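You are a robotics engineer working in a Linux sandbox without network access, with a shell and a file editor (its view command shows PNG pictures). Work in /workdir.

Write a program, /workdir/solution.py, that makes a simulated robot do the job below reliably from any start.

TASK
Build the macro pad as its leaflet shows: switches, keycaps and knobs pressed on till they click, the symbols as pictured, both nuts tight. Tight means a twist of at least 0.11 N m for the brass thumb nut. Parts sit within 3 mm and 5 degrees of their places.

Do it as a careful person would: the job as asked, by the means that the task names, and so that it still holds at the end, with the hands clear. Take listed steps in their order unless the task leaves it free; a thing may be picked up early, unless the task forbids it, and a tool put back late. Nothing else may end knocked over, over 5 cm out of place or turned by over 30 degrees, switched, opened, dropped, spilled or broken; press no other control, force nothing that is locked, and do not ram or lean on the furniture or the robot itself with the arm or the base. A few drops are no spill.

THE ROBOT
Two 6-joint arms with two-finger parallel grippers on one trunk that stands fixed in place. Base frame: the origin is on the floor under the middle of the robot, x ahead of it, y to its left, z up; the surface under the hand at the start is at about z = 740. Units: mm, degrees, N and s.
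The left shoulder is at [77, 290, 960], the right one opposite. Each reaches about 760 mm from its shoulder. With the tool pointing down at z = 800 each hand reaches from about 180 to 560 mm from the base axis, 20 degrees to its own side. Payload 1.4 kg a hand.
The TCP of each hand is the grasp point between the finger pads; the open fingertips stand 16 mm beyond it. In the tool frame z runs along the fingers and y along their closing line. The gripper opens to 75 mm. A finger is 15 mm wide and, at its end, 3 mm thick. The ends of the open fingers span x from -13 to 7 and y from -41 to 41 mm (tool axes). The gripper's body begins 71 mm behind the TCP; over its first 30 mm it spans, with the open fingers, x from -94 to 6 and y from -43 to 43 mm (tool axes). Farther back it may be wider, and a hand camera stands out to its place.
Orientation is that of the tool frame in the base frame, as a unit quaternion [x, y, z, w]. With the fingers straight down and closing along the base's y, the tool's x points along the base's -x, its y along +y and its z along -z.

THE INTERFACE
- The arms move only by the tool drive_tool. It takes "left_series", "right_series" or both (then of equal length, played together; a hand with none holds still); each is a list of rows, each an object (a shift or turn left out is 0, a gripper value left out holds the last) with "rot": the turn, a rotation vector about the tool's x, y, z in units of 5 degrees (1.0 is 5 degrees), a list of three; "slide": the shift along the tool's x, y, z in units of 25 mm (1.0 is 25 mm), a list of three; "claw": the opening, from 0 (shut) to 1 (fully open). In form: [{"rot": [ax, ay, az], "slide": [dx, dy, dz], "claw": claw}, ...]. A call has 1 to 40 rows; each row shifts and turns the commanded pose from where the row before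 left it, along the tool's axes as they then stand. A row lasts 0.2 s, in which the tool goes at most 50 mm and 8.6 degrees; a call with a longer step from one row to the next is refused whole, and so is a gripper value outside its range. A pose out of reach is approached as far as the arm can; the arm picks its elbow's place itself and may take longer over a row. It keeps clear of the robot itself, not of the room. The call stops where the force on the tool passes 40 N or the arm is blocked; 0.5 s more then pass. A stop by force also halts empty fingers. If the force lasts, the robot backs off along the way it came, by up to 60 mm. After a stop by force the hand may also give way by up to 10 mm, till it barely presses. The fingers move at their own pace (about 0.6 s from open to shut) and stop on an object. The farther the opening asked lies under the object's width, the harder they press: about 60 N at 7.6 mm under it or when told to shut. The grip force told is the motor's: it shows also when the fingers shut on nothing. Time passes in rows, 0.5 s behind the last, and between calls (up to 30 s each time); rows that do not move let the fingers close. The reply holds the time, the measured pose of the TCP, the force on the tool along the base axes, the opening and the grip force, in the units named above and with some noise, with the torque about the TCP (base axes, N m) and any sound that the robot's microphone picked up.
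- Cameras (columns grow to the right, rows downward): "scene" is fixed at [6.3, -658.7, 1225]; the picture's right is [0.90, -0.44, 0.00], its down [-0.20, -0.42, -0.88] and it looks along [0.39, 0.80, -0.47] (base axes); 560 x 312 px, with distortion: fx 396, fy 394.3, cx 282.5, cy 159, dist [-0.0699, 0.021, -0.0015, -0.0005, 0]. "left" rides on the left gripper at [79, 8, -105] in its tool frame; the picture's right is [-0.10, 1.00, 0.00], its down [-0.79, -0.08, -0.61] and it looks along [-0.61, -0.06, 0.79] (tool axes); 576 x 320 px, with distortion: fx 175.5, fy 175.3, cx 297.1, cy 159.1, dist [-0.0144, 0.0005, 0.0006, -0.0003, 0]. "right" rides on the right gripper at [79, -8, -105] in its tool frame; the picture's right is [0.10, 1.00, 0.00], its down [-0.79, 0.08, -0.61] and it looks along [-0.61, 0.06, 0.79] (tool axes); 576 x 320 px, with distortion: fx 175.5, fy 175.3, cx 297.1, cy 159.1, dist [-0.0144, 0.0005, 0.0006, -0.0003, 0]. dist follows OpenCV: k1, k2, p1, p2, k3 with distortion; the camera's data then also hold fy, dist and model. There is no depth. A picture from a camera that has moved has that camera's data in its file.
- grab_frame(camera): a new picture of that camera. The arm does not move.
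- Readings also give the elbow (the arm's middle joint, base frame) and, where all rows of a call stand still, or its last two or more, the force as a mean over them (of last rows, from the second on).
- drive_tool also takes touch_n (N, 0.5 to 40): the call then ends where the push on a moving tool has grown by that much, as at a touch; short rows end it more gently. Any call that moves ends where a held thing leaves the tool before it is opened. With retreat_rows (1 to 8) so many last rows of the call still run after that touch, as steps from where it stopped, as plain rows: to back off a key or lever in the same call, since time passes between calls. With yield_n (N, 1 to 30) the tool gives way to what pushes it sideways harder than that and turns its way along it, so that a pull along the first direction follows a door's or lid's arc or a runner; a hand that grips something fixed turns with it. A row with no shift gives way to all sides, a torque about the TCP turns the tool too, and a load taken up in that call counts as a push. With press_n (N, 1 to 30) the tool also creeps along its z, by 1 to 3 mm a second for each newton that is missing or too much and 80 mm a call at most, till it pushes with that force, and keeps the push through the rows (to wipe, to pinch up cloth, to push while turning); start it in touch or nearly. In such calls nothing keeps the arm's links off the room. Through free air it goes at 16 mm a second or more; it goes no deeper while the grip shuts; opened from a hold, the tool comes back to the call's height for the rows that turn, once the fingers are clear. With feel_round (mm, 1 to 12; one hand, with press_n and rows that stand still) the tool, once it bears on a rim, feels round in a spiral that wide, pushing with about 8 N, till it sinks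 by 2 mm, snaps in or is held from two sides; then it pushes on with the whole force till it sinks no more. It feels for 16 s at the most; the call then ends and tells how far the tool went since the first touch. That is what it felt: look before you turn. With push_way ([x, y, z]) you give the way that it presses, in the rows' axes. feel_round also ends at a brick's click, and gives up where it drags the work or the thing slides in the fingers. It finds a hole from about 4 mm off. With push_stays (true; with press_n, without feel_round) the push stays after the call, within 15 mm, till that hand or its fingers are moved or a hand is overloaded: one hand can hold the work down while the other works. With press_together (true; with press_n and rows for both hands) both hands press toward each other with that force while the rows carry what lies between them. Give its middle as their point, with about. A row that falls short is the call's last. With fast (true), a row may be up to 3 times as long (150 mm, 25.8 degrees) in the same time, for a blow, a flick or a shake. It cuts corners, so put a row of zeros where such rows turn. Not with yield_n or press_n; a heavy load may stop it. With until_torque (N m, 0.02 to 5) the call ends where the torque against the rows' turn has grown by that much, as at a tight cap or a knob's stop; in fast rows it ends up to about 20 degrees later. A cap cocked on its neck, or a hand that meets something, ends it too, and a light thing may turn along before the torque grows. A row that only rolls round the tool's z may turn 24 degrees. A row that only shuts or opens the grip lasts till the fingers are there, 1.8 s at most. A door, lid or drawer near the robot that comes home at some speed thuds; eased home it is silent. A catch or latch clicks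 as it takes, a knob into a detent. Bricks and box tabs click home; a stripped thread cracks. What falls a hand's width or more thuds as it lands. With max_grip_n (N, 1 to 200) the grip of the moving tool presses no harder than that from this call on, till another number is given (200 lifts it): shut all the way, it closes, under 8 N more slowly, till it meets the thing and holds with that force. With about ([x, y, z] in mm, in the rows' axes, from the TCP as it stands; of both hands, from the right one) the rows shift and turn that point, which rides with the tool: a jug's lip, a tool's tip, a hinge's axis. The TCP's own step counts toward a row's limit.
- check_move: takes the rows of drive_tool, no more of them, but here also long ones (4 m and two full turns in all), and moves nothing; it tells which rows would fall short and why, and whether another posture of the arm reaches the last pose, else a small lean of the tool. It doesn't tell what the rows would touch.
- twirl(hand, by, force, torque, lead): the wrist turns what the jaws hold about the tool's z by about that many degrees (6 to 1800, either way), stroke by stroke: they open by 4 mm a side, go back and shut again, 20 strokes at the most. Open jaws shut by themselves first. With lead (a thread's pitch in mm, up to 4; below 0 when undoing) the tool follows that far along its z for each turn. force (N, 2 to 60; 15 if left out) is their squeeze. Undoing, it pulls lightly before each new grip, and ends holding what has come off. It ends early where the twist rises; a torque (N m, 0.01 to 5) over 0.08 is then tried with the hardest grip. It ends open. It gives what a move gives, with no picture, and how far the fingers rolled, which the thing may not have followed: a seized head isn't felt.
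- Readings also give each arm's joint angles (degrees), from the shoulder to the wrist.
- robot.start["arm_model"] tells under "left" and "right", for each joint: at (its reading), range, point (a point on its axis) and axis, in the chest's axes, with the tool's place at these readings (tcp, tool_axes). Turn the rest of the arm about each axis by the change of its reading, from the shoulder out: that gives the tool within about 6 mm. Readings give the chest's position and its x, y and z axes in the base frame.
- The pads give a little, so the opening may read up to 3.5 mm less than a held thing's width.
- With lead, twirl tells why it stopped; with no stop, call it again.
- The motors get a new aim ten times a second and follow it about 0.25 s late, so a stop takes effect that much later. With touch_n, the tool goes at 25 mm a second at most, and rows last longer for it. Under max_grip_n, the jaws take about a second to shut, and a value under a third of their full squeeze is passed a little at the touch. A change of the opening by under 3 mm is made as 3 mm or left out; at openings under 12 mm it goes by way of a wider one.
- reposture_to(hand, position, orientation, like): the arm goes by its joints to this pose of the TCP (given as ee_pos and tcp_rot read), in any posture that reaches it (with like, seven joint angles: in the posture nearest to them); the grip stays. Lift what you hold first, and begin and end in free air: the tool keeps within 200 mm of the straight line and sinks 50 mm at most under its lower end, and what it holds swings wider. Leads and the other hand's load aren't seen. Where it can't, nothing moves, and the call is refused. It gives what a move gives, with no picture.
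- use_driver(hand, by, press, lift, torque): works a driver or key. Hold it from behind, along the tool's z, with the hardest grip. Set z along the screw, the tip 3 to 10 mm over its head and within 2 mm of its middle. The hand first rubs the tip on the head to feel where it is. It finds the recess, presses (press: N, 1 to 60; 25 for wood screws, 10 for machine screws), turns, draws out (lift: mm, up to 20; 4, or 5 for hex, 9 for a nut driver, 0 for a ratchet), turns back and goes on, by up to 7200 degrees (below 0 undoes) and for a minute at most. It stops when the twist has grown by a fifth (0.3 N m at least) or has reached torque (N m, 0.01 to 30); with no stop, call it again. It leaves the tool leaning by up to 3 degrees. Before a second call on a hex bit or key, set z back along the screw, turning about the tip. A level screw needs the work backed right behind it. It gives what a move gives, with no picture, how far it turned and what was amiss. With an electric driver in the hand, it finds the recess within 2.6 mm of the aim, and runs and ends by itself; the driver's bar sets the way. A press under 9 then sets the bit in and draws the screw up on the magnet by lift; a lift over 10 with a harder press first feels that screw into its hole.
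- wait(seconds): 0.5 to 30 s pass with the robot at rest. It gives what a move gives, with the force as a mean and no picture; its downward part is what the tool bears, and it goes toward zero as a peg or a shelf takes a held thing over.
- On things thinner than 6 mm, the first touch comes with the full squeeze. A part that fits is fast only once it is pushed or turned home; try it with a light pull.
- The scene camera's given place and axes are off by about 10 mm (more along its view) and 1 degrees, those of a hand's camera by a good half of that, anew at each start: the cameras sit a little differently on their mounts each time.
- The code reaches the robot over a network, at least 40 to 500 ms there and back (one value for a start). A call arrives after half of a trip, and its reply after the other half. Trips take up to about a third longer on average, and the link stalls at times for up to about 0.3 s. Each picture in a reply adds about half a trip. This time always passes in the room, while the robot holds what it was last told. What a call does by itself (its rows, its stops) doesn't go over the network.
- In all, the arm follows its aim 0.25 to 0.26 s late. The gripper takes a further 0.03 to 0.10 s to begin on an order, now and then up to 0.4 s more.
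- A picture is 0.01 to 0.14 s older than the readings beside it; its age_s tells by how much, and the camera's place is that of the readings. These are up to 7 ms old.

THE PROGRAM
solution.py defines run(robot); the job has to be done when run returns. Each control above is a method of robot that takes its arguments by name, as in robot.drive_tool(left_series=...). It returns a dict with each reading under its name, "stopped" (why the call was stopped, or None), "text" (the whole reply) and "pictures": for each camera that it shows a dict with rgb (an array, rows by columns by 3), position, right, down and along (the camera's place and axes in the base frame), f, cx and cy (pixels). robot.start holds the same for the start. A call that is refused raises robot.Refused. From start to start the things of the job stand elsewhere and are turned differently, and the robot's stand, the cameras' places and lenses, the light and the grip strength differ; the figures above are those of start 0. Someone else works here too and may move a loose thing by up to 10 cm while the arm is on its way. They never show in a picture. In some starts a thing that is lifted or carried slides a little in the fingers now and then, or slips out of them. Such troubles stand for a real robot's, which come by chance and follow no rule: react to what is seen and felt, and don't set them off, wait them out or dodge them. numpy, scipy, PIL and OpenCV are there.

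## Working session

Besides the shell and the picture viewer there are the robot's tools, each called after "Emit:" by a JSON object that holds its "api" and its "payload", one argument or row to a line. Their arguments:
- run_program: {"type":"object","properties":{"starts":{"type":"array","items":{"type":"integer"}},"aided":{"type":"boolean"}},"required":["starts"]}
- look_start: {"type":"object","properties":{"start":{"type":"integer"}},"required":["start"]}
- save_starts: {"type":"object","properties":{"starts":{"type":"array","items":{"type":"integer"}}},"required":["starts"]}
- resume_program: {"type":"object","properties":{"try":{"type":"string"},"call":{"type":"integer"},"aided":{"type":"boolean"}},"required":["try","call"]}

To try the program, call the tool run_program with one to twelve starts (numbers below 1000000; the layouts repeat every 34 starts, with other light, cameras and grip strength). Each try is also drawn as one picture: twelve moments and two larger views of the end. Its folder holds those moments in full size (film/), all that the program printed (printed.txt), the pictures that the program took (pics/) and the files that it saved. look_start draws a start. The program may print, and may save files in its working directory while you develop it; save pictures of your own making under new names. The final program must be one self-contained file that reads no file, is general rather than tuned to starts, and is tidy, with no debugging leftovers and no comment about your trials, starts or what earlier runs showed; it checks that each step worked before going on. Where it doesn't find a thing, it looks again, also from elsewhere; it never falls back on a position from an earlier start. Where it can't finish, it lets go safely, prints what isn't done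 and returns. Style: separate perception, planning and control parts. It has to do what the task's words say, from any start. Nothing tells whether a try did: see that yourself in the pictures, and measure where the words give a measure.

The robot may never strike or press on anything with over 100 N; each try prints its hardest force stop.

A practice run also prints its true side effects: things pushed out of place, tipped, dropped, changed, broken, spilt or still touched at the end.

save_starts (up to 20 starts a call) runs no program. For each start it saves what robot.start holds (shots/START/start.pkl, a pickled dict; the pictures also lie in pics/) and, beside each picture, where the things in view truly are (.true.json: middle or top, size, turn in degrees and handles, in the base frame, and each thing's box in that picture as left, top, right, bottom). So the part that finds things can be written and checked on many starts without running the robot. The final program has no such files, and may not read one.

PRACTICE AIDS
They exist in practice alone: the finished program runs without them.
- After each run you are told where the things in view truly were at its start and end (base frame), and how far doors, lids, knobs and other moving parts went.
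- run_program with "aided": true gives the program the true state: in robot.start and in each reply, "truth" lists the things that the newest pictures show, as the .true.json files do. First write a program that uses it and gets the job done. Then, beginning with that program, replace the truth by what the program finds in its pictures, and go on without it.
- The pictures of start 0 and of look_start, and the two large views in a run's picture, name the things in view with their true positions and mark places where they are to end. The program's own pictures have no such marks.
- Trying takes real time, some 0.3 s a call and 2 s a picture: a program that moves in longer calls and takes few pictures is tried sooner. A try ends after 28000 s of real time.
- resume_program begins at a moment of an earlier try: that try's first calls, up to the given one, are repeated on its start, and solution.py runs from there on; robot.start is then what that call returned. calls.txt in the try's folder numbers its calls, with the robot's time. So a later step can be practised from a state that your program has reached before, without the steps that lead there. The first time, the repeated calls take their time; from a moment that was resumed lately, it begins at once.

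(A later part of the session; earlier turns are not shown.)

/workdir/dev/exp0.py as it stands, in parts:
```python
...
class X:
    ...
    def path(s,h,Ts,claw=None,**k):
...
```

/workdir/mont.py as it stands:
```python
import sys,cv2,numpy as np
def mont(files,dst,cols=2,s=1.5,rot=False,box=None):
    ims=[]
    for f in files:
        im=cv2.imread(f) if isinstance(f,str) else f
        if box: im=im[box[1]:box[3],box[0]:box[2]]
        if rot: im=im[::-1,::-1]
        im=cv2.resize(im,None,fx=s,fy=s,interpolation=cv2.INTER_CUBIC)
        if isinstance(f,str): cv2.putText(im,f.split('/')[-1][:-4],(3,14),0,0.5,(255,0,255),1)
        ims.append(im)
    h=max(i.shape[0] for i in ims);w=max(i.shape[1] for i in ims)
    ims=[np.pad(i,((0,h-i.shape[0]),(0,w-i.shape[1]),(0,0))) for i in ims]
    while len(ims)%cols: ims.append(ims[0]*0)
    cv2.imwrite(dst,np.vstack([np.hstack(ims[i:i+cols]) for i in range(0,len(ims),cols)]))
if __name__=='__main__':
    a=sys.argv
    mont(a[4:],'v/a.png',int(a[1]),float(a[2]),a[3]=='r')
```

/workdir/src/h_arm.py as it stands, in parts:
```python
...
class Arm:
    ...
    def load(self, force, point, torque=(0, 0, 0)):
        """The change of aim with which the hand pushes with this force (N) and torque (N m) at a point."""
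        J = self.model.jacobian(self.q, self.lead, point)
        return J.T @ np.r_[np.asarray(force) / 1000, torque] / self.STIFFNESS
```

```bash
cd /workdir; cat dev/lib.py dev/ex.py dev/ex2.py dev/pr.sh; cat solution.py; ls runs | tail -30
```

```text
import os;os.environ["OPENBLAS_NUM_THREADS"]="1"
import glob,pickle,sys,time,json,os
sys.path.insert(0,'/workdir')
from mont import mont
for _f in sorted(glob.glob('/workdir/src/[a-z]_*.py')): exec(compile(open(_f).read(),_f,'exec'))
cv2.setNumThreads(1)
np.set_printoptions(suppress=True,precision=2,linewidth=170)
def draw_edges(pic,bodies,s=2):
    im=cv2.resize(pic.rgb[...,::-1].astype(np.uint8),None,fx=s,fy=s,interpolation=cv2.INTER_CUBIC)
    for b in bodies:
        e=b.edges;X=apply(b.pose,e[:,:3]);v=(pic.eye-X)@b.pose[:3,:3]
        k=np.where(e[:,15]==0,(v*e[:,6:9]).sum(1)*(v*e[:,9:12]).sum(1)<0,True)&(pic.local(X)[:,2]>10)
        for (u,v),kind in zip((pic.project(X[k])+.5)*s-.5,e[k,15]):
            if 0<=u<im.shape[1]-1 and 0<=v<im.shape[0]-1: im[int(round(v)),int(round(u))]=(255,0,255) if kind<2 else (0,255,0)
    return im
from lib import *
def begin(robot):
    c=Cell(robot)
    b=np.array([t for t in robot.start['truth'] if 'frame' in t['name']][0]['centre'])+[60,0,-13]
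    c.origin=b
    for a in c.arms:
        a.model.stand=pose(p=-b)
        a.model.fit_mount(Picture(robot.start['pictures'][a.hand]),a.opening)
    return c
def park(c,a): a.travel(pose(tool_down(a.side*20),np.array([270,a.side*400,960])-c.origin))
def notes(r): return [l for l in r['text'].split('\n') if not l.startswith(('left_','right_','chest','truth','clock')) and 'joints allow' not in l]
def deg6(d): return np.r_[d[:3],np.degrees(d[3:])].round(2)
def truth(c,name,r=None):
    r=r or c.robot.grab_frame(camera='scene')
    return [dict(t,p=np.array(t['centre'])-c.origin) for t in r['truth'] if name in t['name']]
def calibrate(c,a):
    for i in range(3):
        a.travel(pose(tool_down(-a.side*30*i,20),[-60,a.side*(100+30*i),150-30*i]))
        p=c.snap(a);a.model.fit_mount(p,a.opening);c.mask(a,p);c.locate(a,p,0)

def align(c,a,T,across=.7,along=.8,n=3,**k):
    for i in range(n):
        a.settle(T,across,along,**k);p=c.look(a)
        if a.settle(T,across*1.2,along*1.2,tries=0,**k): break
    return p
def at(R,tip): return pose(R,np.array(tip,float)-R@[1.5,0,16])
def best_yaw(a,p,yaw,period,lean=0):
    c=[(min(a.margin(raised(at(tool_down(y,lean),p),30)),30)-abs(wrap(y+a.side*30))*.05,y) for y in yaw+np.arange(0,360,period)]
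    return max(c)[1]
def save(p,name): cv2.imwrite(name+'.png',p.rgb[...,::-1].astype(np.uint8));pickle.dump((p.rgb.astype(np.uint8),p.K,p.dist,p.pose,p.hidden),open(name+'.pk','wb'))
class Counter:
    def __init__(s,robot,n=0): s.r=robot;s.n=n;s.start=robot.start;s.Refused=robot.Refused
    def __getattr__(s,k):
        def f(**a): s.n+=1;return getattr(s.r,k)(**a)
        return f
def checkpoint(c,name,extra=None):
    import copyreg
    r=c.robot
    for o in [c]+c.arms: o.robot=None
    pickle.dump((r.n,c,extra),open(name+'.ck','wb'));print('checkpoint',name,r.n)
    for o in [c]+c.arms: o.robot=r
def restore(robot,path):
    n,c,extra=pickle.load(open(path,'rb'));r=Counter(robot,n)
    for o in [c]+c.arms: o.robot=r
    return c,extra
def find(c,a,t):
    return min(truth(c,t['name'],c.robot.grab_frame(camera=a.hand)),key=lambda u:np.linalg.norm(u['p']-t['p']))
def pick(c,a,t,h,force,yaw=None,lean=0,opening=30):
    R0=tool_down(best_yaw(a,t['p'],0,30,lean),lean)
    a.travel(a.within_reach(at(R0,t['p']+[0,0,60])));t=find(c,a,t)
    g=t['foot_top_z'][0]-752;yaw=best_yaw(a,t['p'],t['yaw'],90,lean) if yaw is None else yaw
    T=at(tool_down(yaw,lean),[*t['p'][:2],g+h])
    a.travel(raised(T,22),opening=opening,height=50);align(c,a,raised(T,22),1.5,3,1)
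    a.slide(raised(T,3),4);align(c,a,T,.9,.7,2)
    a.fingers(0,2,max_grip_n=force);c.look(a)
    P=pose(rot_z(yaw),[*t['p'][:2],g]);H=inverse(a.tool)@P;H[1,3]=0
    H[:3,:3]=exp_rot(log_rot(H[:3,:3]@(inverse(T)@P)[:3,:3].T)*[0,1,0])@(inverse(T)@P)[:3,:3]
    o=a.opening;a.slide(raised(a.tool,25),8);print('picked',t['name'],t['p'],'hold',H[:3,3],o,a.opening,notes(a.reply))
    return H
def rep(c,a,H,G,tag,look=False):
    if look: p=c.look(a)
    print('   ',tag,deg6(difference(G,a.tool@H)),'F',a.force,'op',a.opening,notes(a.reply))
    if look: return p
HALF={'switch':7.9,'nut':7,'keycap':6,'knob':8.5}
def kind(t): return [k for k in HALF if k in t['name']][0]
def look2(c,a):
    r=c.robot.grab_frame(camera=a.hand);p=Picture(r['pictures'][a.hand]);c.mask(a,p)
    p.located=c.locate(a,p,0) or c.locate(a,p,5);p.truth=[dict(t,p=np.array(t['centre'])-c.origin) for t in r['truth']]
    return p
def held_truth(c,a,p,k):
    L=[t for t in p.truth if k in t['name']];tip=apply(a.tool,(1.5,0,14))
    t=min(L,key=lambda t:np.linalg.norm(t['p']-tip)) if L else None
    return t
def refine_hold(c,a,H,k,T,n=7):
    rng=np.random.default_rng(1);X=[]
    for i in range(n):
        a.slide(shifted(T,rng.uniform(-3,3,3)),3);p=look2(c,a);t=held_truth(c,a,p,k)
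        if t: X.append(apply(inverse(a.tool),t['p']))
    X=np.array(X);H=H.copy();old=H[:3,3].copy();H[:3,3]=X.mean(0)-H[:3,2]*HALF[k]
    print('hold',old,'->',H[:3,3],'sd',X.std(0));return H
def doubt(c): c.case.covariance=c.case.covariance+planar(1,.5)
def press_to(a,q0,F,point): return a.play([q0+a.load([0,0,-F],point)]*2)
def view_pose(a,point,dist,yaw,lean):
    R=tool_down(yaw,lean);cam=a.model.mount[:3,3];ray=rot_y(-23)@UP
    return pose(R,np.array(point,float)-R@(cam+dist*ray))
def azimuth(a,p):
    d=np.array(p[:2])-(a.model.stand[:3,3]+a.kinematics.points[0])[:2];return np.degrees(np.arctan2(d[1],d[0]))
def keep(c,a,tag,D,**k):
    p=look2(c,a);D.append(dict(k,tag=tag,hand=a.hand,rgb=p.rgb.astype(np.uint8),K=p.K,dist=p.dist,pose=p.pose,hidden=np.packbits(p.hidden),located=p.located,share=p.share,truth=p.truth,tool=a.tool,opening=a.opening,cov=getattr(p,'covariance',None),step=getattr(p,'step',None)));return p
def kind_of(t): return [k for k in KINDS if k.name in t['name']][0]
def in_hand(a,p,k,H,slack=(2,.7,.4,2.)):
    tool=p.pose@inverse(a.model.mount);T=tool@H;x,y,z=tool[:3,:3].T;up=T[:3,2];fw=np.cross(y,up)
    moves=np.array([np.r_[.4*fw,0,0,0],np.r_[.4*y,0,0,0],np.r_[.4*up,0,0,0],np.r_[0,0,0,np.radians(2.5)*y]])
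    g,T=fit_part([Patch(p,T[:3,3])],k,T,moves,np.array(slack)/[.4,.4,.4,2.5]*.25)
    return g,inverse(tool)@T
def pick2(c,a,t,h,force,yaw=None,lean=0,opening=30):
    k=kind_of(t)
    R0=tool_down(best_yaw(a,t['p'],0,30,lean),lean)
    a.travel(a.within_reach(at(R0,t['p']+[0,0,60])));t=find(c,a,t)
    g=t['foot_top_z'][0]-752;yaw=best_yaw(a,t['p'],t['yaw'],90,lean) if yaw is None else yaw
    T=at(tool_down(yaw,lean),[*t['p'][:2],g+h])
    a.travel(raised(T,22),opening=opening,height=50);p=align(c,a,raised(T,22),1.5,3,1)
    P=pose(rot_z(t['yaw']),[*t['p'][:2],g+k.height/2]);_,P=fit_part([Patch(p,P[:3,3])],k,P,*freedoms(k,P,False,(2,2,.05)))
    T=at(tool_down(yaw,lean),[*P[:2,3],g+h])
    a.slide(raised(T,3),4);align(c,a,T,.9,.7,2)
    a.fingers(0,2,max_grip_n=force);p=c.look(a)
    P=pose(rot_z(yaw+(90*round(wrap(yaw_of(P)-yaw)/90) if k.period else 0)),P[:3,3]);H=inverse(a.tool)@P;H[1,3]=0
    H[:3,:3]=exp_rot(log_rot(H[:3,:3]@(inverse(T)@P)[:3,:3].T)*[0,1,0])@(inverse(T)@P)[:3,:3]
    g1,H1=in_hand(a,p,k,H,(4,2,.1,.5))
    o=a.opening;a.slide(raised(a.tool,25),8);g2,H2=in_hand(a,c.look(a),k,H1)
    print('picked',t['name'],t['p'],'hold',H[:3,3],H1[:3,3],H2[:3,3],deg6(difference(H1,H2)),round(g1),round(g2),o,a.opening,notes(a.reply))
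    return H1
import lib
from ex import *
T0=[0]
def mklog(c):
    n=[0];F=open('log.txt','a')
    def log(*w,tag=None):
        s=''
        if tag is not None and not isinstance(tag,str): save(tag,f'q{n[0]:03d}');s=f'q{n[0]:03d}';n[0]+=1
        print(c.robot.n,*[np.round(x,2) if isinstance(x,(float,np.floating)) else x for x in w],s,flush=True,file=F)
    lib.log=log;return log
def true_part(t):
    k=kind_of(t);return Part(k,resting(k,rot_z(t['yaw']),t['p']))
def parts_from_truth(c):
    c.parts=[true_part(t) for t in truth(c,'',c.robot.start) if any(k in t['name'] for k in HALF)]
def use(c,a):
    o=c.other(a)
    if not getattr(o,'parked',0): park(c,o);o.parked=1
    if not getattr(a,'cal',0): calibrate(c,a);a.cal=1
    a.parked=0
def fetch(c,part,seat,log):
    for i in range(4):
        t0=time.process_time();P=Planner(c.arms,c.solids(part),part,seat);d=P.direct();s=P.staged() if d[0]>REGRASP_COST else (np.inf,)
        way=d if d[0]<=s[0] else s;g=way[1]
        log(part.kind.name,part.pose[:3,3],'direct',d[0],'staged',s[0],g.arm.hand,g.yaw,g.lean,g.opening,way[2] if way is d else way[2][:3,3],'cpu',time.process_time()-t0)
        use(c,g.arm);h=Handling(c,g.arm);h.take(part,g)
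        if way is d: return h,d[2],g.lean
        h.put_down(part,s[2],g.opening)
def report(c,h,name):
    p=look2(c,h.arm);t=held_truth(c,h.arm,p,name);return t and (t['p'],t['yaw'],t['tilt'])

def guarded(f):
    def run(robot):
        import traceback
        try: f(robot)
        except Exception as e:
            print(repr(e));print(''.join(traceback.format_exc().splitlines(True)[-14:]),file=open('log.txt','a'))
    return run
#!/bin/bash
cd /workdir; n=$(ls runs | tail -1 | cut -c1-3); for d in runs/${n}_*$4; do echo "== $d"; grep -E "${3:-.}" $d/log.txt | cut -c1-${1:-200} | tail -${2:-60}; done
import sys; sys.path.insert(0,'/workdir/dev')
from ex2 import *
@guarded
def run(robot):
    robot=Counter(robot);c=begin(robot);log=mklog(c);parts_from_truth(c)
    seat=Seat(c.case,SWITCH,SOCKETS_Y[1],0,4,-5);kind=SWITCH
    part=min((p for p in c.parts if p.kind is SWITCH and not p.seat),key=lambda p:np.linalg.norm(p.pose[:2,3]-(0,150)))
    h,yaw,lean=fetch(c,part,seat,log);arm=h.arm
    def point(): return apply(arm.hold, (0, 0, -kind.height / 2))
    def goal(height, aside=(0, 0)):
        R = c.case.pose[:3, :3] @ tool_down(yaw, lean)
        R = exp_rot(np.cross(R @ arm.hold[:3, 2], UP)) @ R
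        return pose(R, seat.at(seat.mouth + height)[:3, 3] + (*aside, 0) - R @ arm.hold[:3, 3])
    def offset(): return -arm.error(goal(0), point())
    arm.travel(arm.within_reach(goal(16)));h.see_held(h.look());arm.slide(goal(7), 4);h.look();log('margin',arm.margin(goal(0)),np.degrees(arm.band))
    trim=np.zeros(6)
    for i in range(22):
        arm.peck(goal(0),trim,6,4.5);e0=offset();c.doubt_case(.3);p=h.look();e=offset()
        log('peck',deg6(e0)[:3],deg6(e),arm.force[2],'IN' if e[2]<-2.6 else '',deg6(trim)[:3],c.case.pose[:2,3])
        step=arm.error(goal(0));step[2]=0
        if e[2]>-2.6: trim+=step*max(.35,1/(1+i*.7))
    for i in range(6):
        arm.slide(goal(7),3);h.look();arm.slide(goal(3,np.random.default_rng(i).normal(0,1,2)),2);e0=offset()
        r=robot.drive_tool(**{arm.hand+'_series':[{}]*5},press_n=3,feel_round=3,push_way=(arm.tool[:3,:3].T@-UP).tolist());arm.read(r);arm.resync();c.doubt_case(2);h.look()
        log('feel',deg6(e0)[:3],deg6(offset()),arm.force[2],c.case.pose[:2,3],notes(r))
        if arm.heard: break
    h.let_go(25,60)
    def P(r): return pose(Rotation.from_quat(r[arm.hand+'_tcp_rot']).as_matrix(),r[arm.hand+'_ee_pos'])
    arm.travel(pose(tool_down(-45*arm.side),(-60,arm.side*150,130)))
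    for key,ax,v,n in (('slide',1,.0056,4),('rot',2,.0064,6)):
        row=lambda x:{key:[x*(i==ax) for i in range(3)]};S=arm.hand+'_series'
        A=P(robot.drive_tool(**{S:[row(.5)]}))
        for i in range(n): r=robot.drive_tool(**{S:[row(v)]*40})
        B=P(robot.drive_tool(**{S:[row(-.5),row(.5)]}));D=inverse(A)@B
        log(key,v*n*40*(25 if key=='slide' else 5),D[:3,3],np.degrees(log_rot(D[:3,:3])))
016_start22
017_start15
017_start22
017_start29
018_start10
018_start13
018_start18
018_start2
018_start20
018_start26
018_start31
018_start5
018_start7
018_start8
019_start19
019_start22
019_start29
020_start22
020_start29
021_start22
021_start29
021_start4
022_start22
022_start4
023_start22
023_start4
024_start22
025_start22
026_start22
026_start4
```

View /workdir/start0/pics/000_scene.png

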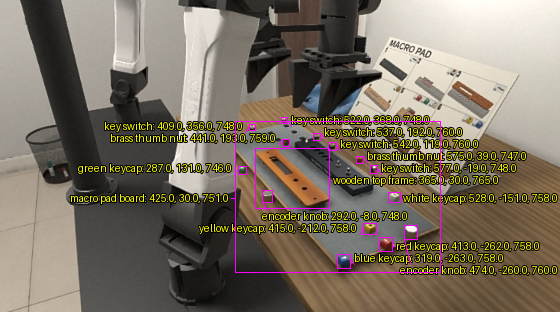

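```bash
cd /workdir; ls runs/026_start4 runs/026_start4/film | head -80; cat runs/026_start4/log.txt | cut -c1-200 | tail -40; cat mont.py tr.py up.py; cat runs/026_start4/printed.txt | tail -40
```

```text
runs/026_start4:
calls.txt
film
film.png
log.txt
pics
printed.txt
solution.py

runs/026_start4/film:
00_0s.png
01_17s.png
02_28s.png
03_50s.png
04_62s.png
05_80s.png
06_90s.png
07_138s.png
08_180s.png
09_238s.png
10_275s.png
11_319s.png
0 switch [ 58. 178.   8.] direct 3.27 staged inf left -12.0 20.0 24.6 -90.0 cpu 1.12 
9 hover 543.13 [ 58.65 178.01   7.99] 
27 closed 14.3 [ 3.89  0.   12.35] wanted [ 4.  0. 13.] 
29 lifted 14.3 537.75 [ 2.75  0.23 12.73] 
33 margin 23.29 [[-0.27 -1.04 -0.9  -0.27 -0.38 -0.33]
 [ 0.27  0.94  0.33  0.58  0.38  0.33]] 
35 peck [-0.33  0.33 -0.35] [-0.13  0.53 -0.8  -0.1   0.3   0.61] 5.0  [0. 0. 0.] [55.89 -0.61] 
37 peck [ 1.37 -0.29 -0.81] [ 1.4  -0.31 -0.97 -0.03 -0.38 -0.26] 4.4  [ 0.05 -0.55  0.  ] [55.71 -0.4 ] 
39 peck [ 0.81 -1.09 -0.68] [ 1.06 -0.65 -0.99  0.   -0.37 -0.41] 2.7  [-0.72 -0.38  0.  ] [55.6  -0.33] 
41 peck [-0.28 -1.33 -1.65] [-0.32 -1.35 -1.51  0.17 -0.24 -0.4 ] 3.6  [-1.13 -0.11  0.  ] [55.56 -0.32] 
43 peck [-1.19 -1.17 -1.53] [-1.08 -1.03 -1.45  0.2   0.21 -0.14] 3.3  [-1.    0.38  0.  ] [55.54 -0.3 ] 
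45 peck [-1.46  0.1  -1.49] [-1.63  0.07 -1.37  0.18  0.28  0.03] 5.8  [-0.63  0.75  0.  ] [55.56 -0.29] 
47 peck [-0.57 -1.26 -1.25] [-0.55 -1.2  -1.42 -0.18  0.09 -0.29] 4.8  [-0.08  0.74  0.  ] [55.58 -0.3 ] 
49 peck [ 0.34 -0.32 -1.56] [ 0.44 -0.22 -1.4  -0.07 -0.15 -0.26] 1.7  [0.11 1.15 0.  ] [55.53 -0.31] 
51 peck [ 0.55 -0.14 -1.37] [ 0.44 -0.09 -1.38 -0.2  -0.12 -0.07] 5.4  [-0.03  1.22  0.  ] [55.55 -0.28] 
53 peck [ 0.4  -0.15 -1.68] [ 0.51 -0.18 -1.44 -0.06 -0.09  0.07] 3.5  [-0.18  1.24  0.  ] [55.54 -0.33] 
55 peck [-0.86  0.71 -1.47] [-0.96  0.77 -1.36  0.22  0.21  0.04] 3.0  [-0.35  1.29  0.  ] [55.56 -0.4 ] 
57 peck [-0.7   1.17 -1.18] [-0.78  1.44 -1.3   0.44  0.11  0.3 ] 4.9  [-0.03  1.04  0.  ] [55.49 -0.42] 
59 peck [ 1.39 -0.32 -1.26] [ 1.26 -0.58 -1.44 -0.04 -0.21 -0.08] 3.9  [0.23 0.57 0.  ] [55.54 -0.38] 
61 peck [-0.38 -1.27 -1.49] [ 0.02 -0.75 -1.41 -0.14 -0.07  0.06] 2.7  [-0.19  0.77  0.  ] [55.54 -0.4 ] 
63 peck [ 0.13 -1.22 -1.44] [ 0.06 -1.2  -1.49 -0.05 -0.18  0.05] 3.0  [-0.2   1.02  0.  ] [55.52 -0.35] 
65 peck [-0.56 -0.92 -1.34] [-0.57 -0.93 -1.33 -0.04  0.   -0.18] 3.4  [-0.21  1.43  0.  ] [55.5  -0.36] 
67 peck [-0.37 -0.88 -1.37] [-0.35 -0.83 -1.36 -0.16 -0.12 -0.05] 5.9  [-0.    1.76  0.  ] [55.53 -0.36] 
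69 peck [ 0.7   0.2  -1.11] [ 0.3  -0.02 -1.41  0.05 -0.13  0.15] 0.8  [0.13 2.03 0.  ] [55.51 -0.34] 
71 peck [-2.15  0.45 -1.76] [-1.68  0.64 -1.43  0.08  0.22 -0.09] 2.7  [0.03 2.04 0.  ] [55.56 -0.36] 
73 peck [ 0.88 -0.76 -1.54] [ 0.86 -0.72 -1.51 -0.07  0.03  0.01] 5.8  [0.61 1.83 0.  ] [55.53 -0.36] 
75 peck [-0.12  0.03 -1.37] [-0.28 -0.04 -1.47  0.09  0.25 -0.03] 4.2  [0.3  2.07 0.  ] [55.53 -0.34] 
77 peck [ 1.37 -1.6  -1.6 ] [ 1.39 -1.76 -1.51 -0.21 -0.07 -0.04] 3.4  [0.38 2.09 0.  ] [55.53 -0.3 ] 
82 feel [-1.14 -1.    0.91] [ 5.76 -4.09 -1.34 -3.   -5.3   0.19] 5.1 [55.49 -0.34] ['the left tool went since the first touch: [-1.1, 0.5, -0.6]'] 
87 feel [ 4.57 -4.17 -0.63] [ 3.77 -2.77 -1.82  0.57  0.86  0.73] 6.4 [55.68 -0.31] ['the left tool went since the first touch: [-0.3, 0.2, -0.5]'] 
92 feel [ 3.39 -2.39 -2.09] [ 3.7  -2.44 -2.03 -0.57 -2.13 -0.91] 6.0 [55.9 -0.4] ['the left tool went since the first touch: [-0.1, -0.1, -0.2]'] 
97 feel [ 3.08 -2.79 -1.66] [ 1.36 -1.43 -1.53  1.67  4.54  1.48] 6.4 [55.8  -0.14] ["left hand out of reach, approached as far as the arm can: row 5 (row 5: the arm can't take that pose from this pos
102 feel [ 1.01 -1.61 -2.03] [ 2.36 -1.4  -1.25 -0.76 -1.22 -0.42] 5.3 [55.58 -0.55] ['the left tool went since the first touch: [0.3, -0.1, 0.3]'] 
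107 feel [ 2.63 -0.69 -1.25] [ 2.71 -1.52 -1.19 -0.82 -1.72 -0.46] 4.7 [55.51 -0.43] ['the left tool went since the first touch: [0.0, -0.3, 0.3]'] 
116 slide 22.4 [ 0.41 15.85 -5.69] [-0.24 -0.52  0.14] 
124 rot 7.68 [0.04 2.87 1.65] [-0.14  0.42  6.92] 
import sys,cv2,numpy as np
def mont(files,dst,cols=2,s=1.5,rot=False,box=None):
    ims=[]
    for f in files:
        im=cv2.imread(f) if isinstance(f,str) else f
        if box: im=im[box[1]:box[3],box[0]:box[2]]
        if rot: im=im[::-1,::-1]
        im=cv2.resize(im,None,fx=s,fy=s,interpolation=cv2.INTER_CUBIC)
        if isinstance(f,str): cv2.putText(im,f.split('/')[-1][:-4],(3,14),0,0.5,(255,0,255),1)
        ims.append(im)
    h=max(i.shape[0] for i in ims);w=max(i.shape[1] for i in ims)
    ims=[np.pad(i,((0,h-i.shape[0]),(0,w-i.shape[1]),(0,0))) for i in ims]
    while len(ims)%cols: ims.append(ims[0]*0)
    cv2.imwrite(dst,np.vstack([np.hstack(ims[i:i+cols]) for i in range(0,len(ims),cols)]))
if __name__=='__main__':
    a=sys.argv
    mont(a[4:],'v/a.png',int(a[1]),float(a[2]),a[3]=='r')
import json,sys,glob
def truth(s):
    T={}
    out=[]
    for c in ('scene','left','right'):
        for t in json.load(open(f'shots/{s}/pics/000_{c}.true.json'))['things']:
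            k=(t['name'],tuple(t['centre']))
            if k not in T: T[k]=t
    return sorted(T.values(),key=lambda t:t['name'])
if __name__=='__main__':
    for s in sys.argv[1:]:
        print('--',s)
        print('; '.join(f"{t['name'].replace('keycap','K').replace('key switch','SW').replace('brass thumb ','').replace('encoder ','').replace('macro pad ','').replace('wooden top ','')} {[int(x) for x in t['centre']]} y{int(t['yaw'])}"+(f" T{t['tilt']}" if t['tilt'] else '') for t in truth(s)))
import sys,cv2
def up(src,dst,s=3,box=None):
    im=cv2.imread(src)
    if box: im=im[box[1]:box[3],box[0]:box[2]]
    cv2.imwrite(dst,cv2.resize(im,None,fx=s,fy=s,interpolation=cv2.INTER_CUBIC))
if __name__=='__main__':
    a=sys.argv
    up(a[1],a[2],float(a[3]) if len(a)>3 else 3,[int(x) for x in a[4:8]] if len(a)>4 else None)
```

```bash
cd /workdir; ls runs/026_start4/pics | head -80 | tr '\n' ' '; python3 - <<'E'
import sys;sys.path.insert(0,'.')
from mont import mont
import glob
f=sorted(glob.glob('runs/026_start4/pics/*left.png'))
print(len(f),f)
mont([f[i] for i in (5,8,9,12,16,20)],'v/a.png',3,4,False,(220,90,360,230))
E
```

```text
000_left.json 000_left.png 000_right.json 000_right.png 000_scene.json 000_scene.png 004_left.json 004_left.png 006_left.json 006_left.png 009_left.json 009_left.png 011_left.json 011_left.png 022_left.json 022_left.png 031_left.json 031_left.png 034_left.json 034_left.png 037_left.json 037_left.png 039_left.json 039_left.png 041_left.json 041_left.png 044_left.json 044_left.png 046_left.json 046_left.png 049_left.json 049_left.png 051_left.json 051_left.png 053_left.json 053_left.png 056_left.json 056_left.png 058_left.json 058_left.png 061_left.json 061_left.png 063_left.json 063_left.png 066_left.json 066_left.png 068_left.json 068_left.png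 070_left.json 070_left.png 073_left.json 073_left.png 075_left.json 075_left.png 078_left.json 078_left.png 080_left.json 080_left.png 083_left.json 083_left.png 085_left.json 085_left.png 087_left.json 087_left.png 090_left.json 090_left.png 092_left.json 092_left.png 095_left.json 095_left.png 099_left.json 099_left.png 101_left.json 101_left.png 105_left.json 105_left.png 107_left.json 107_left.png 111_left.json 111_left.png 44 ['runs/026_start4/pics/000_left.png', 'runs/026_start4/pics/004_left.png', 'runs/026_start4/pics/006_left.png', 'runs/026_start4/pics/009_left.png', 'runs/026_start4/pics/011_left.png', 'runs/026_start4/pics/022_left.png', 'runs/026_start4/pics/031_left.png', 'runs/026_start4/pics/034_left.png', 'runs/026_start4/pics/037_left.png', 'runs/026_start4/pics/039_left.png', 'runs/026_start4/pics/041_left.png', 'runs/026_start4/pics/044_left.png', 'runs/026_start4/pics/046_left.png', 'runs/026_start4/pics/049_left.png', 'runs/026_start4/pics/051_left.png', 'runs/026_start4/pics/053_left.png', 'runs/026_start4/pics/056_left.png', 'runs/026_start4/pics/058_left.png', 'runs/026_start4/pics/061_left.png', 'runs/026_start4/pics/063_left.png', 'runs/026_start4/pics/066_left.png', 'runs/026_start4/pics/068_left.png', 'runs/026_start4/pics/070_left.png', 'runs/026_start4/pics/073_left.png', 'runs/026_start4/pics/075_left.png', 'runs/026_start4/pics/078_left.png', 'runs/026_start4/pics/080_left.png', 'runs/026_start4/pics/083_left.png', 'runs/026_start4/pics/085_left.png', 'runs/026_start4/pics/087_left.png', 'runs/026_start4/pics/090_left.png', 'runs/026_start4/pics/092_left.png', 'runs/026_start4/pics/095_left.png', 'runs/026_start4/pics/099_left.png', 'runs/026_start4/pics/101_left.png', 'runs/026_start4/pics/105_left.png', 'runs/026_start4/pics/107_left.png',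 'runs/026_start4/pics/111_left.png', 'runs/026_start4/pics/113_left.png', 'runs/026_start4/pics/117_left.png', 'runs/026_start4/pics/119_left.png', 'runs/026_start4/pics/123_left.png', 'runs/026_start4/pics/125_left.png', 'runs/026_start4/pics/129_left.png']
```

View /workdir/v/a.png

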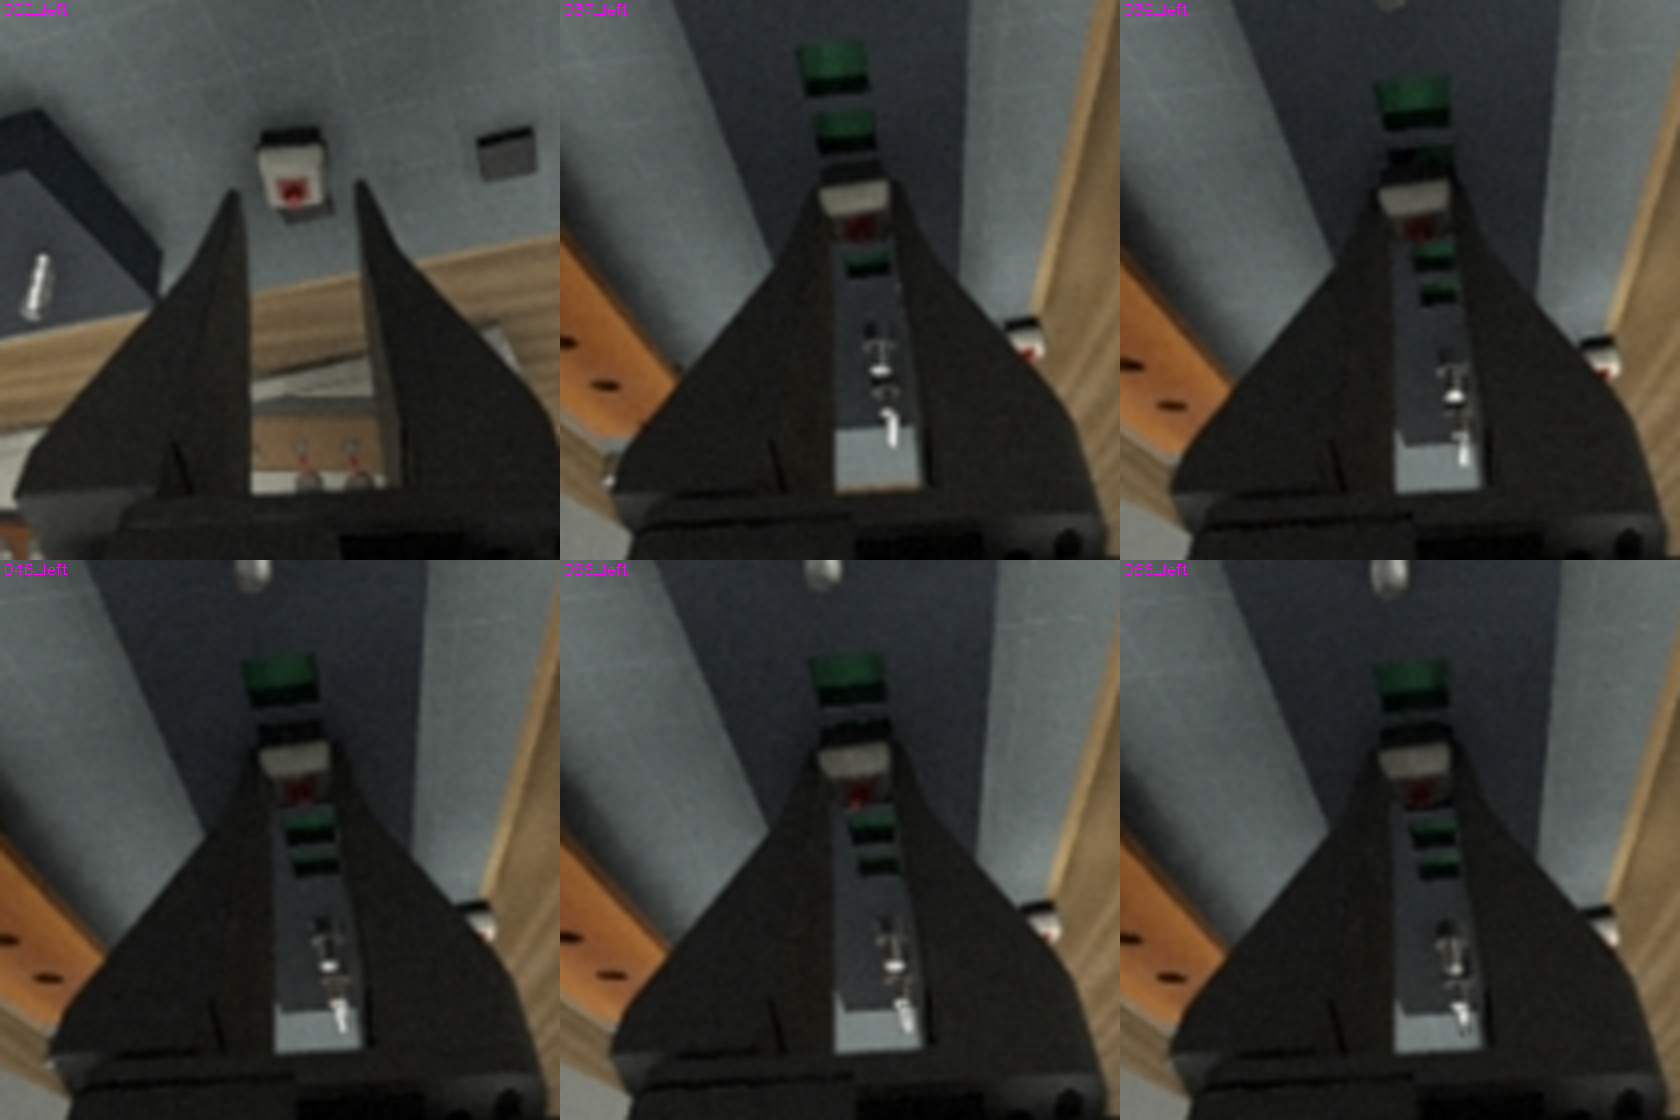

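```bash
cd /workdir; cat runs/026_start22/log.txt | cut -c1-220 | tail -40; python3 - <<'E'
import json
d=json.load(open('shots/22/pics/000_left.true.json'))
for t in d['things'][:20]:
    if 'board' in t['name'] or 'frame' in t['name'] or 'switch' in t['name'] or 'nut' in t['name']: print(t)
print([k for k in d])
E
```

```text
0 switch [ 12.  206.   11.5] direct 1.0 staged inf left 44.0 0.0 24.6 -90.0 cpu 1.16 
9 hover 759.4 [ 12.7  206.39  11.5 ] 
26 closed 14.6 [ 0.7   0.   12.52] wanted [ 1.5  0.  13. ] 
28 lifted 14.6 618.76 [-0.58  0.49 12.56] 
32 margin 23.96 [[-0.27 -0.97 -0.9  -0.26 -0.38 -0.33]
 [ 0.27  0.95  0.35  0.49  0.38  0.33]] 
34 peck [-0.62 -1.97 -3.13] [ 0.35 -1.05 -3.48 -0.19  0.05 -0.05] 7.2 IN [0. 0. 0.] [55.59  0.  ] 
36 peck [ 0.52 -0.9  -3.42] [ 0.48 -1.19 -3.54 -0.27  0.03  0.04] 2.7 IN [0. 0. 0.] [55.51  0.22] 
38 peck [ 0.51 -0.78 -3.61] [ 0.44 -1.12 -3.63 -0.39  0.03  0.04] 2.2 IN [0. 0. 0.] [55.52  0.31] 
40 peck [ 0.69 -1.37 -2.13] [ 0.88 -1.1  -2.14 -0.17 -0.27  0.03] 2.1  [0. 0. 0.] [55.52  0.3 ] 
42 peck [ 0.18 -1.13 -3.75] [ 0.44 -1.22 -3.64 -0.23  0.01 -0.05] 1.8 IN [-0.29  0.37  0.  ] [55.49  0.34] 
44 peck [-0.55 -0.67 -0.77] [-0.81  0.01 -0.8   0.15  0.17  0.02] 3.7  [-0.29  0.37  0.  ] [55.51  0.26] 
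46 peck [ 0.3  -0.73 -3.61] [ 0.51 -1.16 -3.64 -0.42 -0.11 -0.16] 4.5 IN [-0.02  0.38  0.  ] [55.5   0.34] 
48 peck [ 0.52 -1.43 -3.56] [ 0.62 -1.2  -3.61 -0.09 -0.17 -0.11] 4.1 IN [-0.02  0.38  0.  ] [55.53  0.33] 
50 peck [ 0.19  0.22 -1.16] [-0.17  0.03 -1.05  0.13  0.02 -0.13] 4.9  [-0.02  0.38  0.  ] [55.52  0.38] 
52 peck [ 1.35 -0.07 -1.46] [ 1.24 -0.57 -1.59 -0.39 -0.    0.03] 2.3  [0.04 0.38 0.  ] [55.55  0.35] 
54 peck [ 0.87  0.52 -0.97] [ 0.83  0.72 -1.04  0.04  0.01  0.05] 4.9  [-0.4   0.55  0.  ] [55.56  0.33] 
56 peck [ 2.73  2.37 -1.25] [ 2.24  0.78 -0.94  0.11 -0.43  0.05] 5.8  [-0.69  0.3   0.  ] [55.55  0.44] 
58 peck [-1.07  0.03 -0.83] [-0.72  1.21 -1.01  0.24  0.01 -0.19] 5.2  [-1.44  0.04  0.  ] [55.57  0.26] 
60 peck [-2.06  0.44 -1.09] [-2.09  0.83 -1.05  0.13  0.32  0.11] 4.1  [-1.19 -0.37  0.  ] [55.55  0.24] 
62 peck [ 0.64 -1.06 -3.49] [ 0.74 -1.22 -3.7  -0.15  0.02 -0.04] 4.2 IN [-0.48 -0.65  0.  ] [55.56  0.31] 
64 peck [ 0.28 -1.06 -3.78] [ 0.36 -1.3  -3.78 -0.23  0.11  0.18] 3.1 IN [-0.48 -0.65  0.  ] [55.57  0.36] 
66 peck [ 0.72 -1.39 -3.91] [ 0.44 -1.62 -3.84 -0.33  0.18  0.06] 3.3 IN [-0.48 -0.65  0.  ] [55.56  0.39] 
68 peck [ 0.11 -2.11 -3.5 ] [ 0.28 -1.69 -3.72 -0.31  0.12  0.15] 3.9 IN [-0.48 -0.65  0.  ] [55.55  0.34] 
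70 peck [ 0.21 -1.67 -3.86] [ 0.29 -1.68 -3.78 -0.18  0.2   0.05] 2.3 IN [-0.48 -0.65  0.  ] [55.54  0.36] 
72 peck [ 0.02 -1.27 -3.86] [ 0.36 -1.31 -3.78 -0.11  0.2  -0.18] 1.9 IN [-0.48 -0.65  0.  ] [55.51  0.33] 
74 peck [ 0.55 -1.59 -3.63] [ 0.36 -1.37 -3.74 -0.16  0.06  0.  ] 2.0 IN [-0.48 -0.65  0.  ] [55.49  0.33] 
76 peck [ 0.43 -1.44 -3.84] [ 0.44 -1.47 -3.79 -0.13  0.06 -0.14] 3.3 IN [-0.48 -0.65  0.  ] [55.49  0.35] 
81 feel [ 0.83 -1.7   2.04] [ 0.82 -1.61 -3.74 -0.   -0.85 -0.8 ] 5.7 [55.82  0.41] ['the left tool went since the first touch: [0.0, -0.2, 0.1]'] 
86 feel [ 1.27 -1.52 -3.43] [ 0.67 -1.56 -3.82 -0.27 -0.04  1.32] 5.8 [56.    0.09] ['the left tool went since the first touch: [0.3, -0.1, 0.0]'] 
91 feel [ 1.15 -1.22 -3.74] [ 0.87 -1.72 -3.55 -0.06 -1.47  0.19] 5.3 [56.56  0.08] ['the left tool went since the first touch: [0.3, -0.2, 0.3]'] 
96 feel [ 1.14 -1.47 -3.66] [ 0.77 -1.58 -3.74 -0.18 -0.46  0.62] 5.0 [56.88 -0.31] ['the left tool went since the first touch: [0.2, -0.1, 0.0]'] 
101 feel [ 0.88 -1.93 -3.8 ] [ 0.88 -1.68 -3.7  -0.06 -0.88  0.03] 5.0 [57.06 -0.35] ['the left tool went since the first touch: [0.1, -0.1, 0.1]'] 
106 feel [ 0.36 -2.86 -3.09] [ 0.84 -1.69 -3.71 -0.17 -0.72 -0.32] 6.7 [57.66 -0.71] ['the left tool went since the first touch: [0.4, -0.3, 0.1]'] 
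115 slide 22.4 [ 0.76 16.09 -2.09] [-0.3  -0.37  0.1 ] 
123 rot 7.68 [-1.17  1.84  0.87] [0.15 0.12 6.87] 
{'name': 'wooden top frame', 'centre': [365.0, 30.0, 765.0], 'size': [266.0, 56.0, 6.0], 'yaw': -90.0, 'tilt': 0, 'foot_top_z': [762.0, 768.0], 'box': [160, 106, 303, 138]}
{'name': 'key switch', 'centre': [588.0, 254.0, 748.0], 'size': [16.0, 16.0, 16.0], 'yaw': -147.0, 'tilt': 0, 'foot_top_z': [740.0, 756.0], 'box': [330, 193, 337, 201]}
{'name': 'key switch', 'centre': [306.0, 208.0, 760.0], 'size': [16.0, 16.0, 16.0], 'yaw': 151.0, 'tilt': 0, 'foot_top_z': [752.0, 768.0], 'box': [324, 87, 336, 99]}
{'name': 'key switch', 'centre': [437.0, 236.0, 764.0], 'size': [16.0, 16.0, 16.0], 'yaw': 134.0, 'tilt': 0, 'foot_top_z': [756.0, 772.0], 'box': [331, 151, 341, 160]}
{'name': 'key switch', 'centre': [397.0, 230.0, 760.0], 'size': [16.0, 16.0, 16.0], 'yaw': -113.0, 'tilt': 0, 'foot_top_z': [752.0, 768.0], 'box': [330, 134, 341, 143]}
{'name': 'key switch', 'centre': [446.0, 378.0, 748.0], 'size': [16.0, 16.0, 16.0], 'yaw': -138.0, 'tilt': 0, 'foot_top_z': [740.0, 756.0], 'box': [393, 152, 403, 162]}
{'name': 'brass thumb nut', 'centre': [267.0, 238.0, 747.0], 'size': [18.0, 18.0, 14.0], 'yaw': 161.0, 'tilt': 0, 'foot_top_z': [740.0, 754.0], 'box': [345, 60, 357, 74]}
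{'name': 'brass thumb nut', 'centre': [341.0, 316.0, 759.0], 'size': [18.0, 18.0, 14.0], 'yaw': -147.0, 'tilt': 0, 'foot_top_z': [752.0, 766.0], 'box': [382, 109, 394, 120]}
{'name': 'macro pad board', 'centre': [425.0, 30.0, 751.0], 'size': [600.0, 240.0, 22.0], 'yaw': -90.0, 'tilt': 0, 'foot_top_z': [740.0, 762.0], 'box': [73, 84, 399, 187]}
['time_s', 'things']
```

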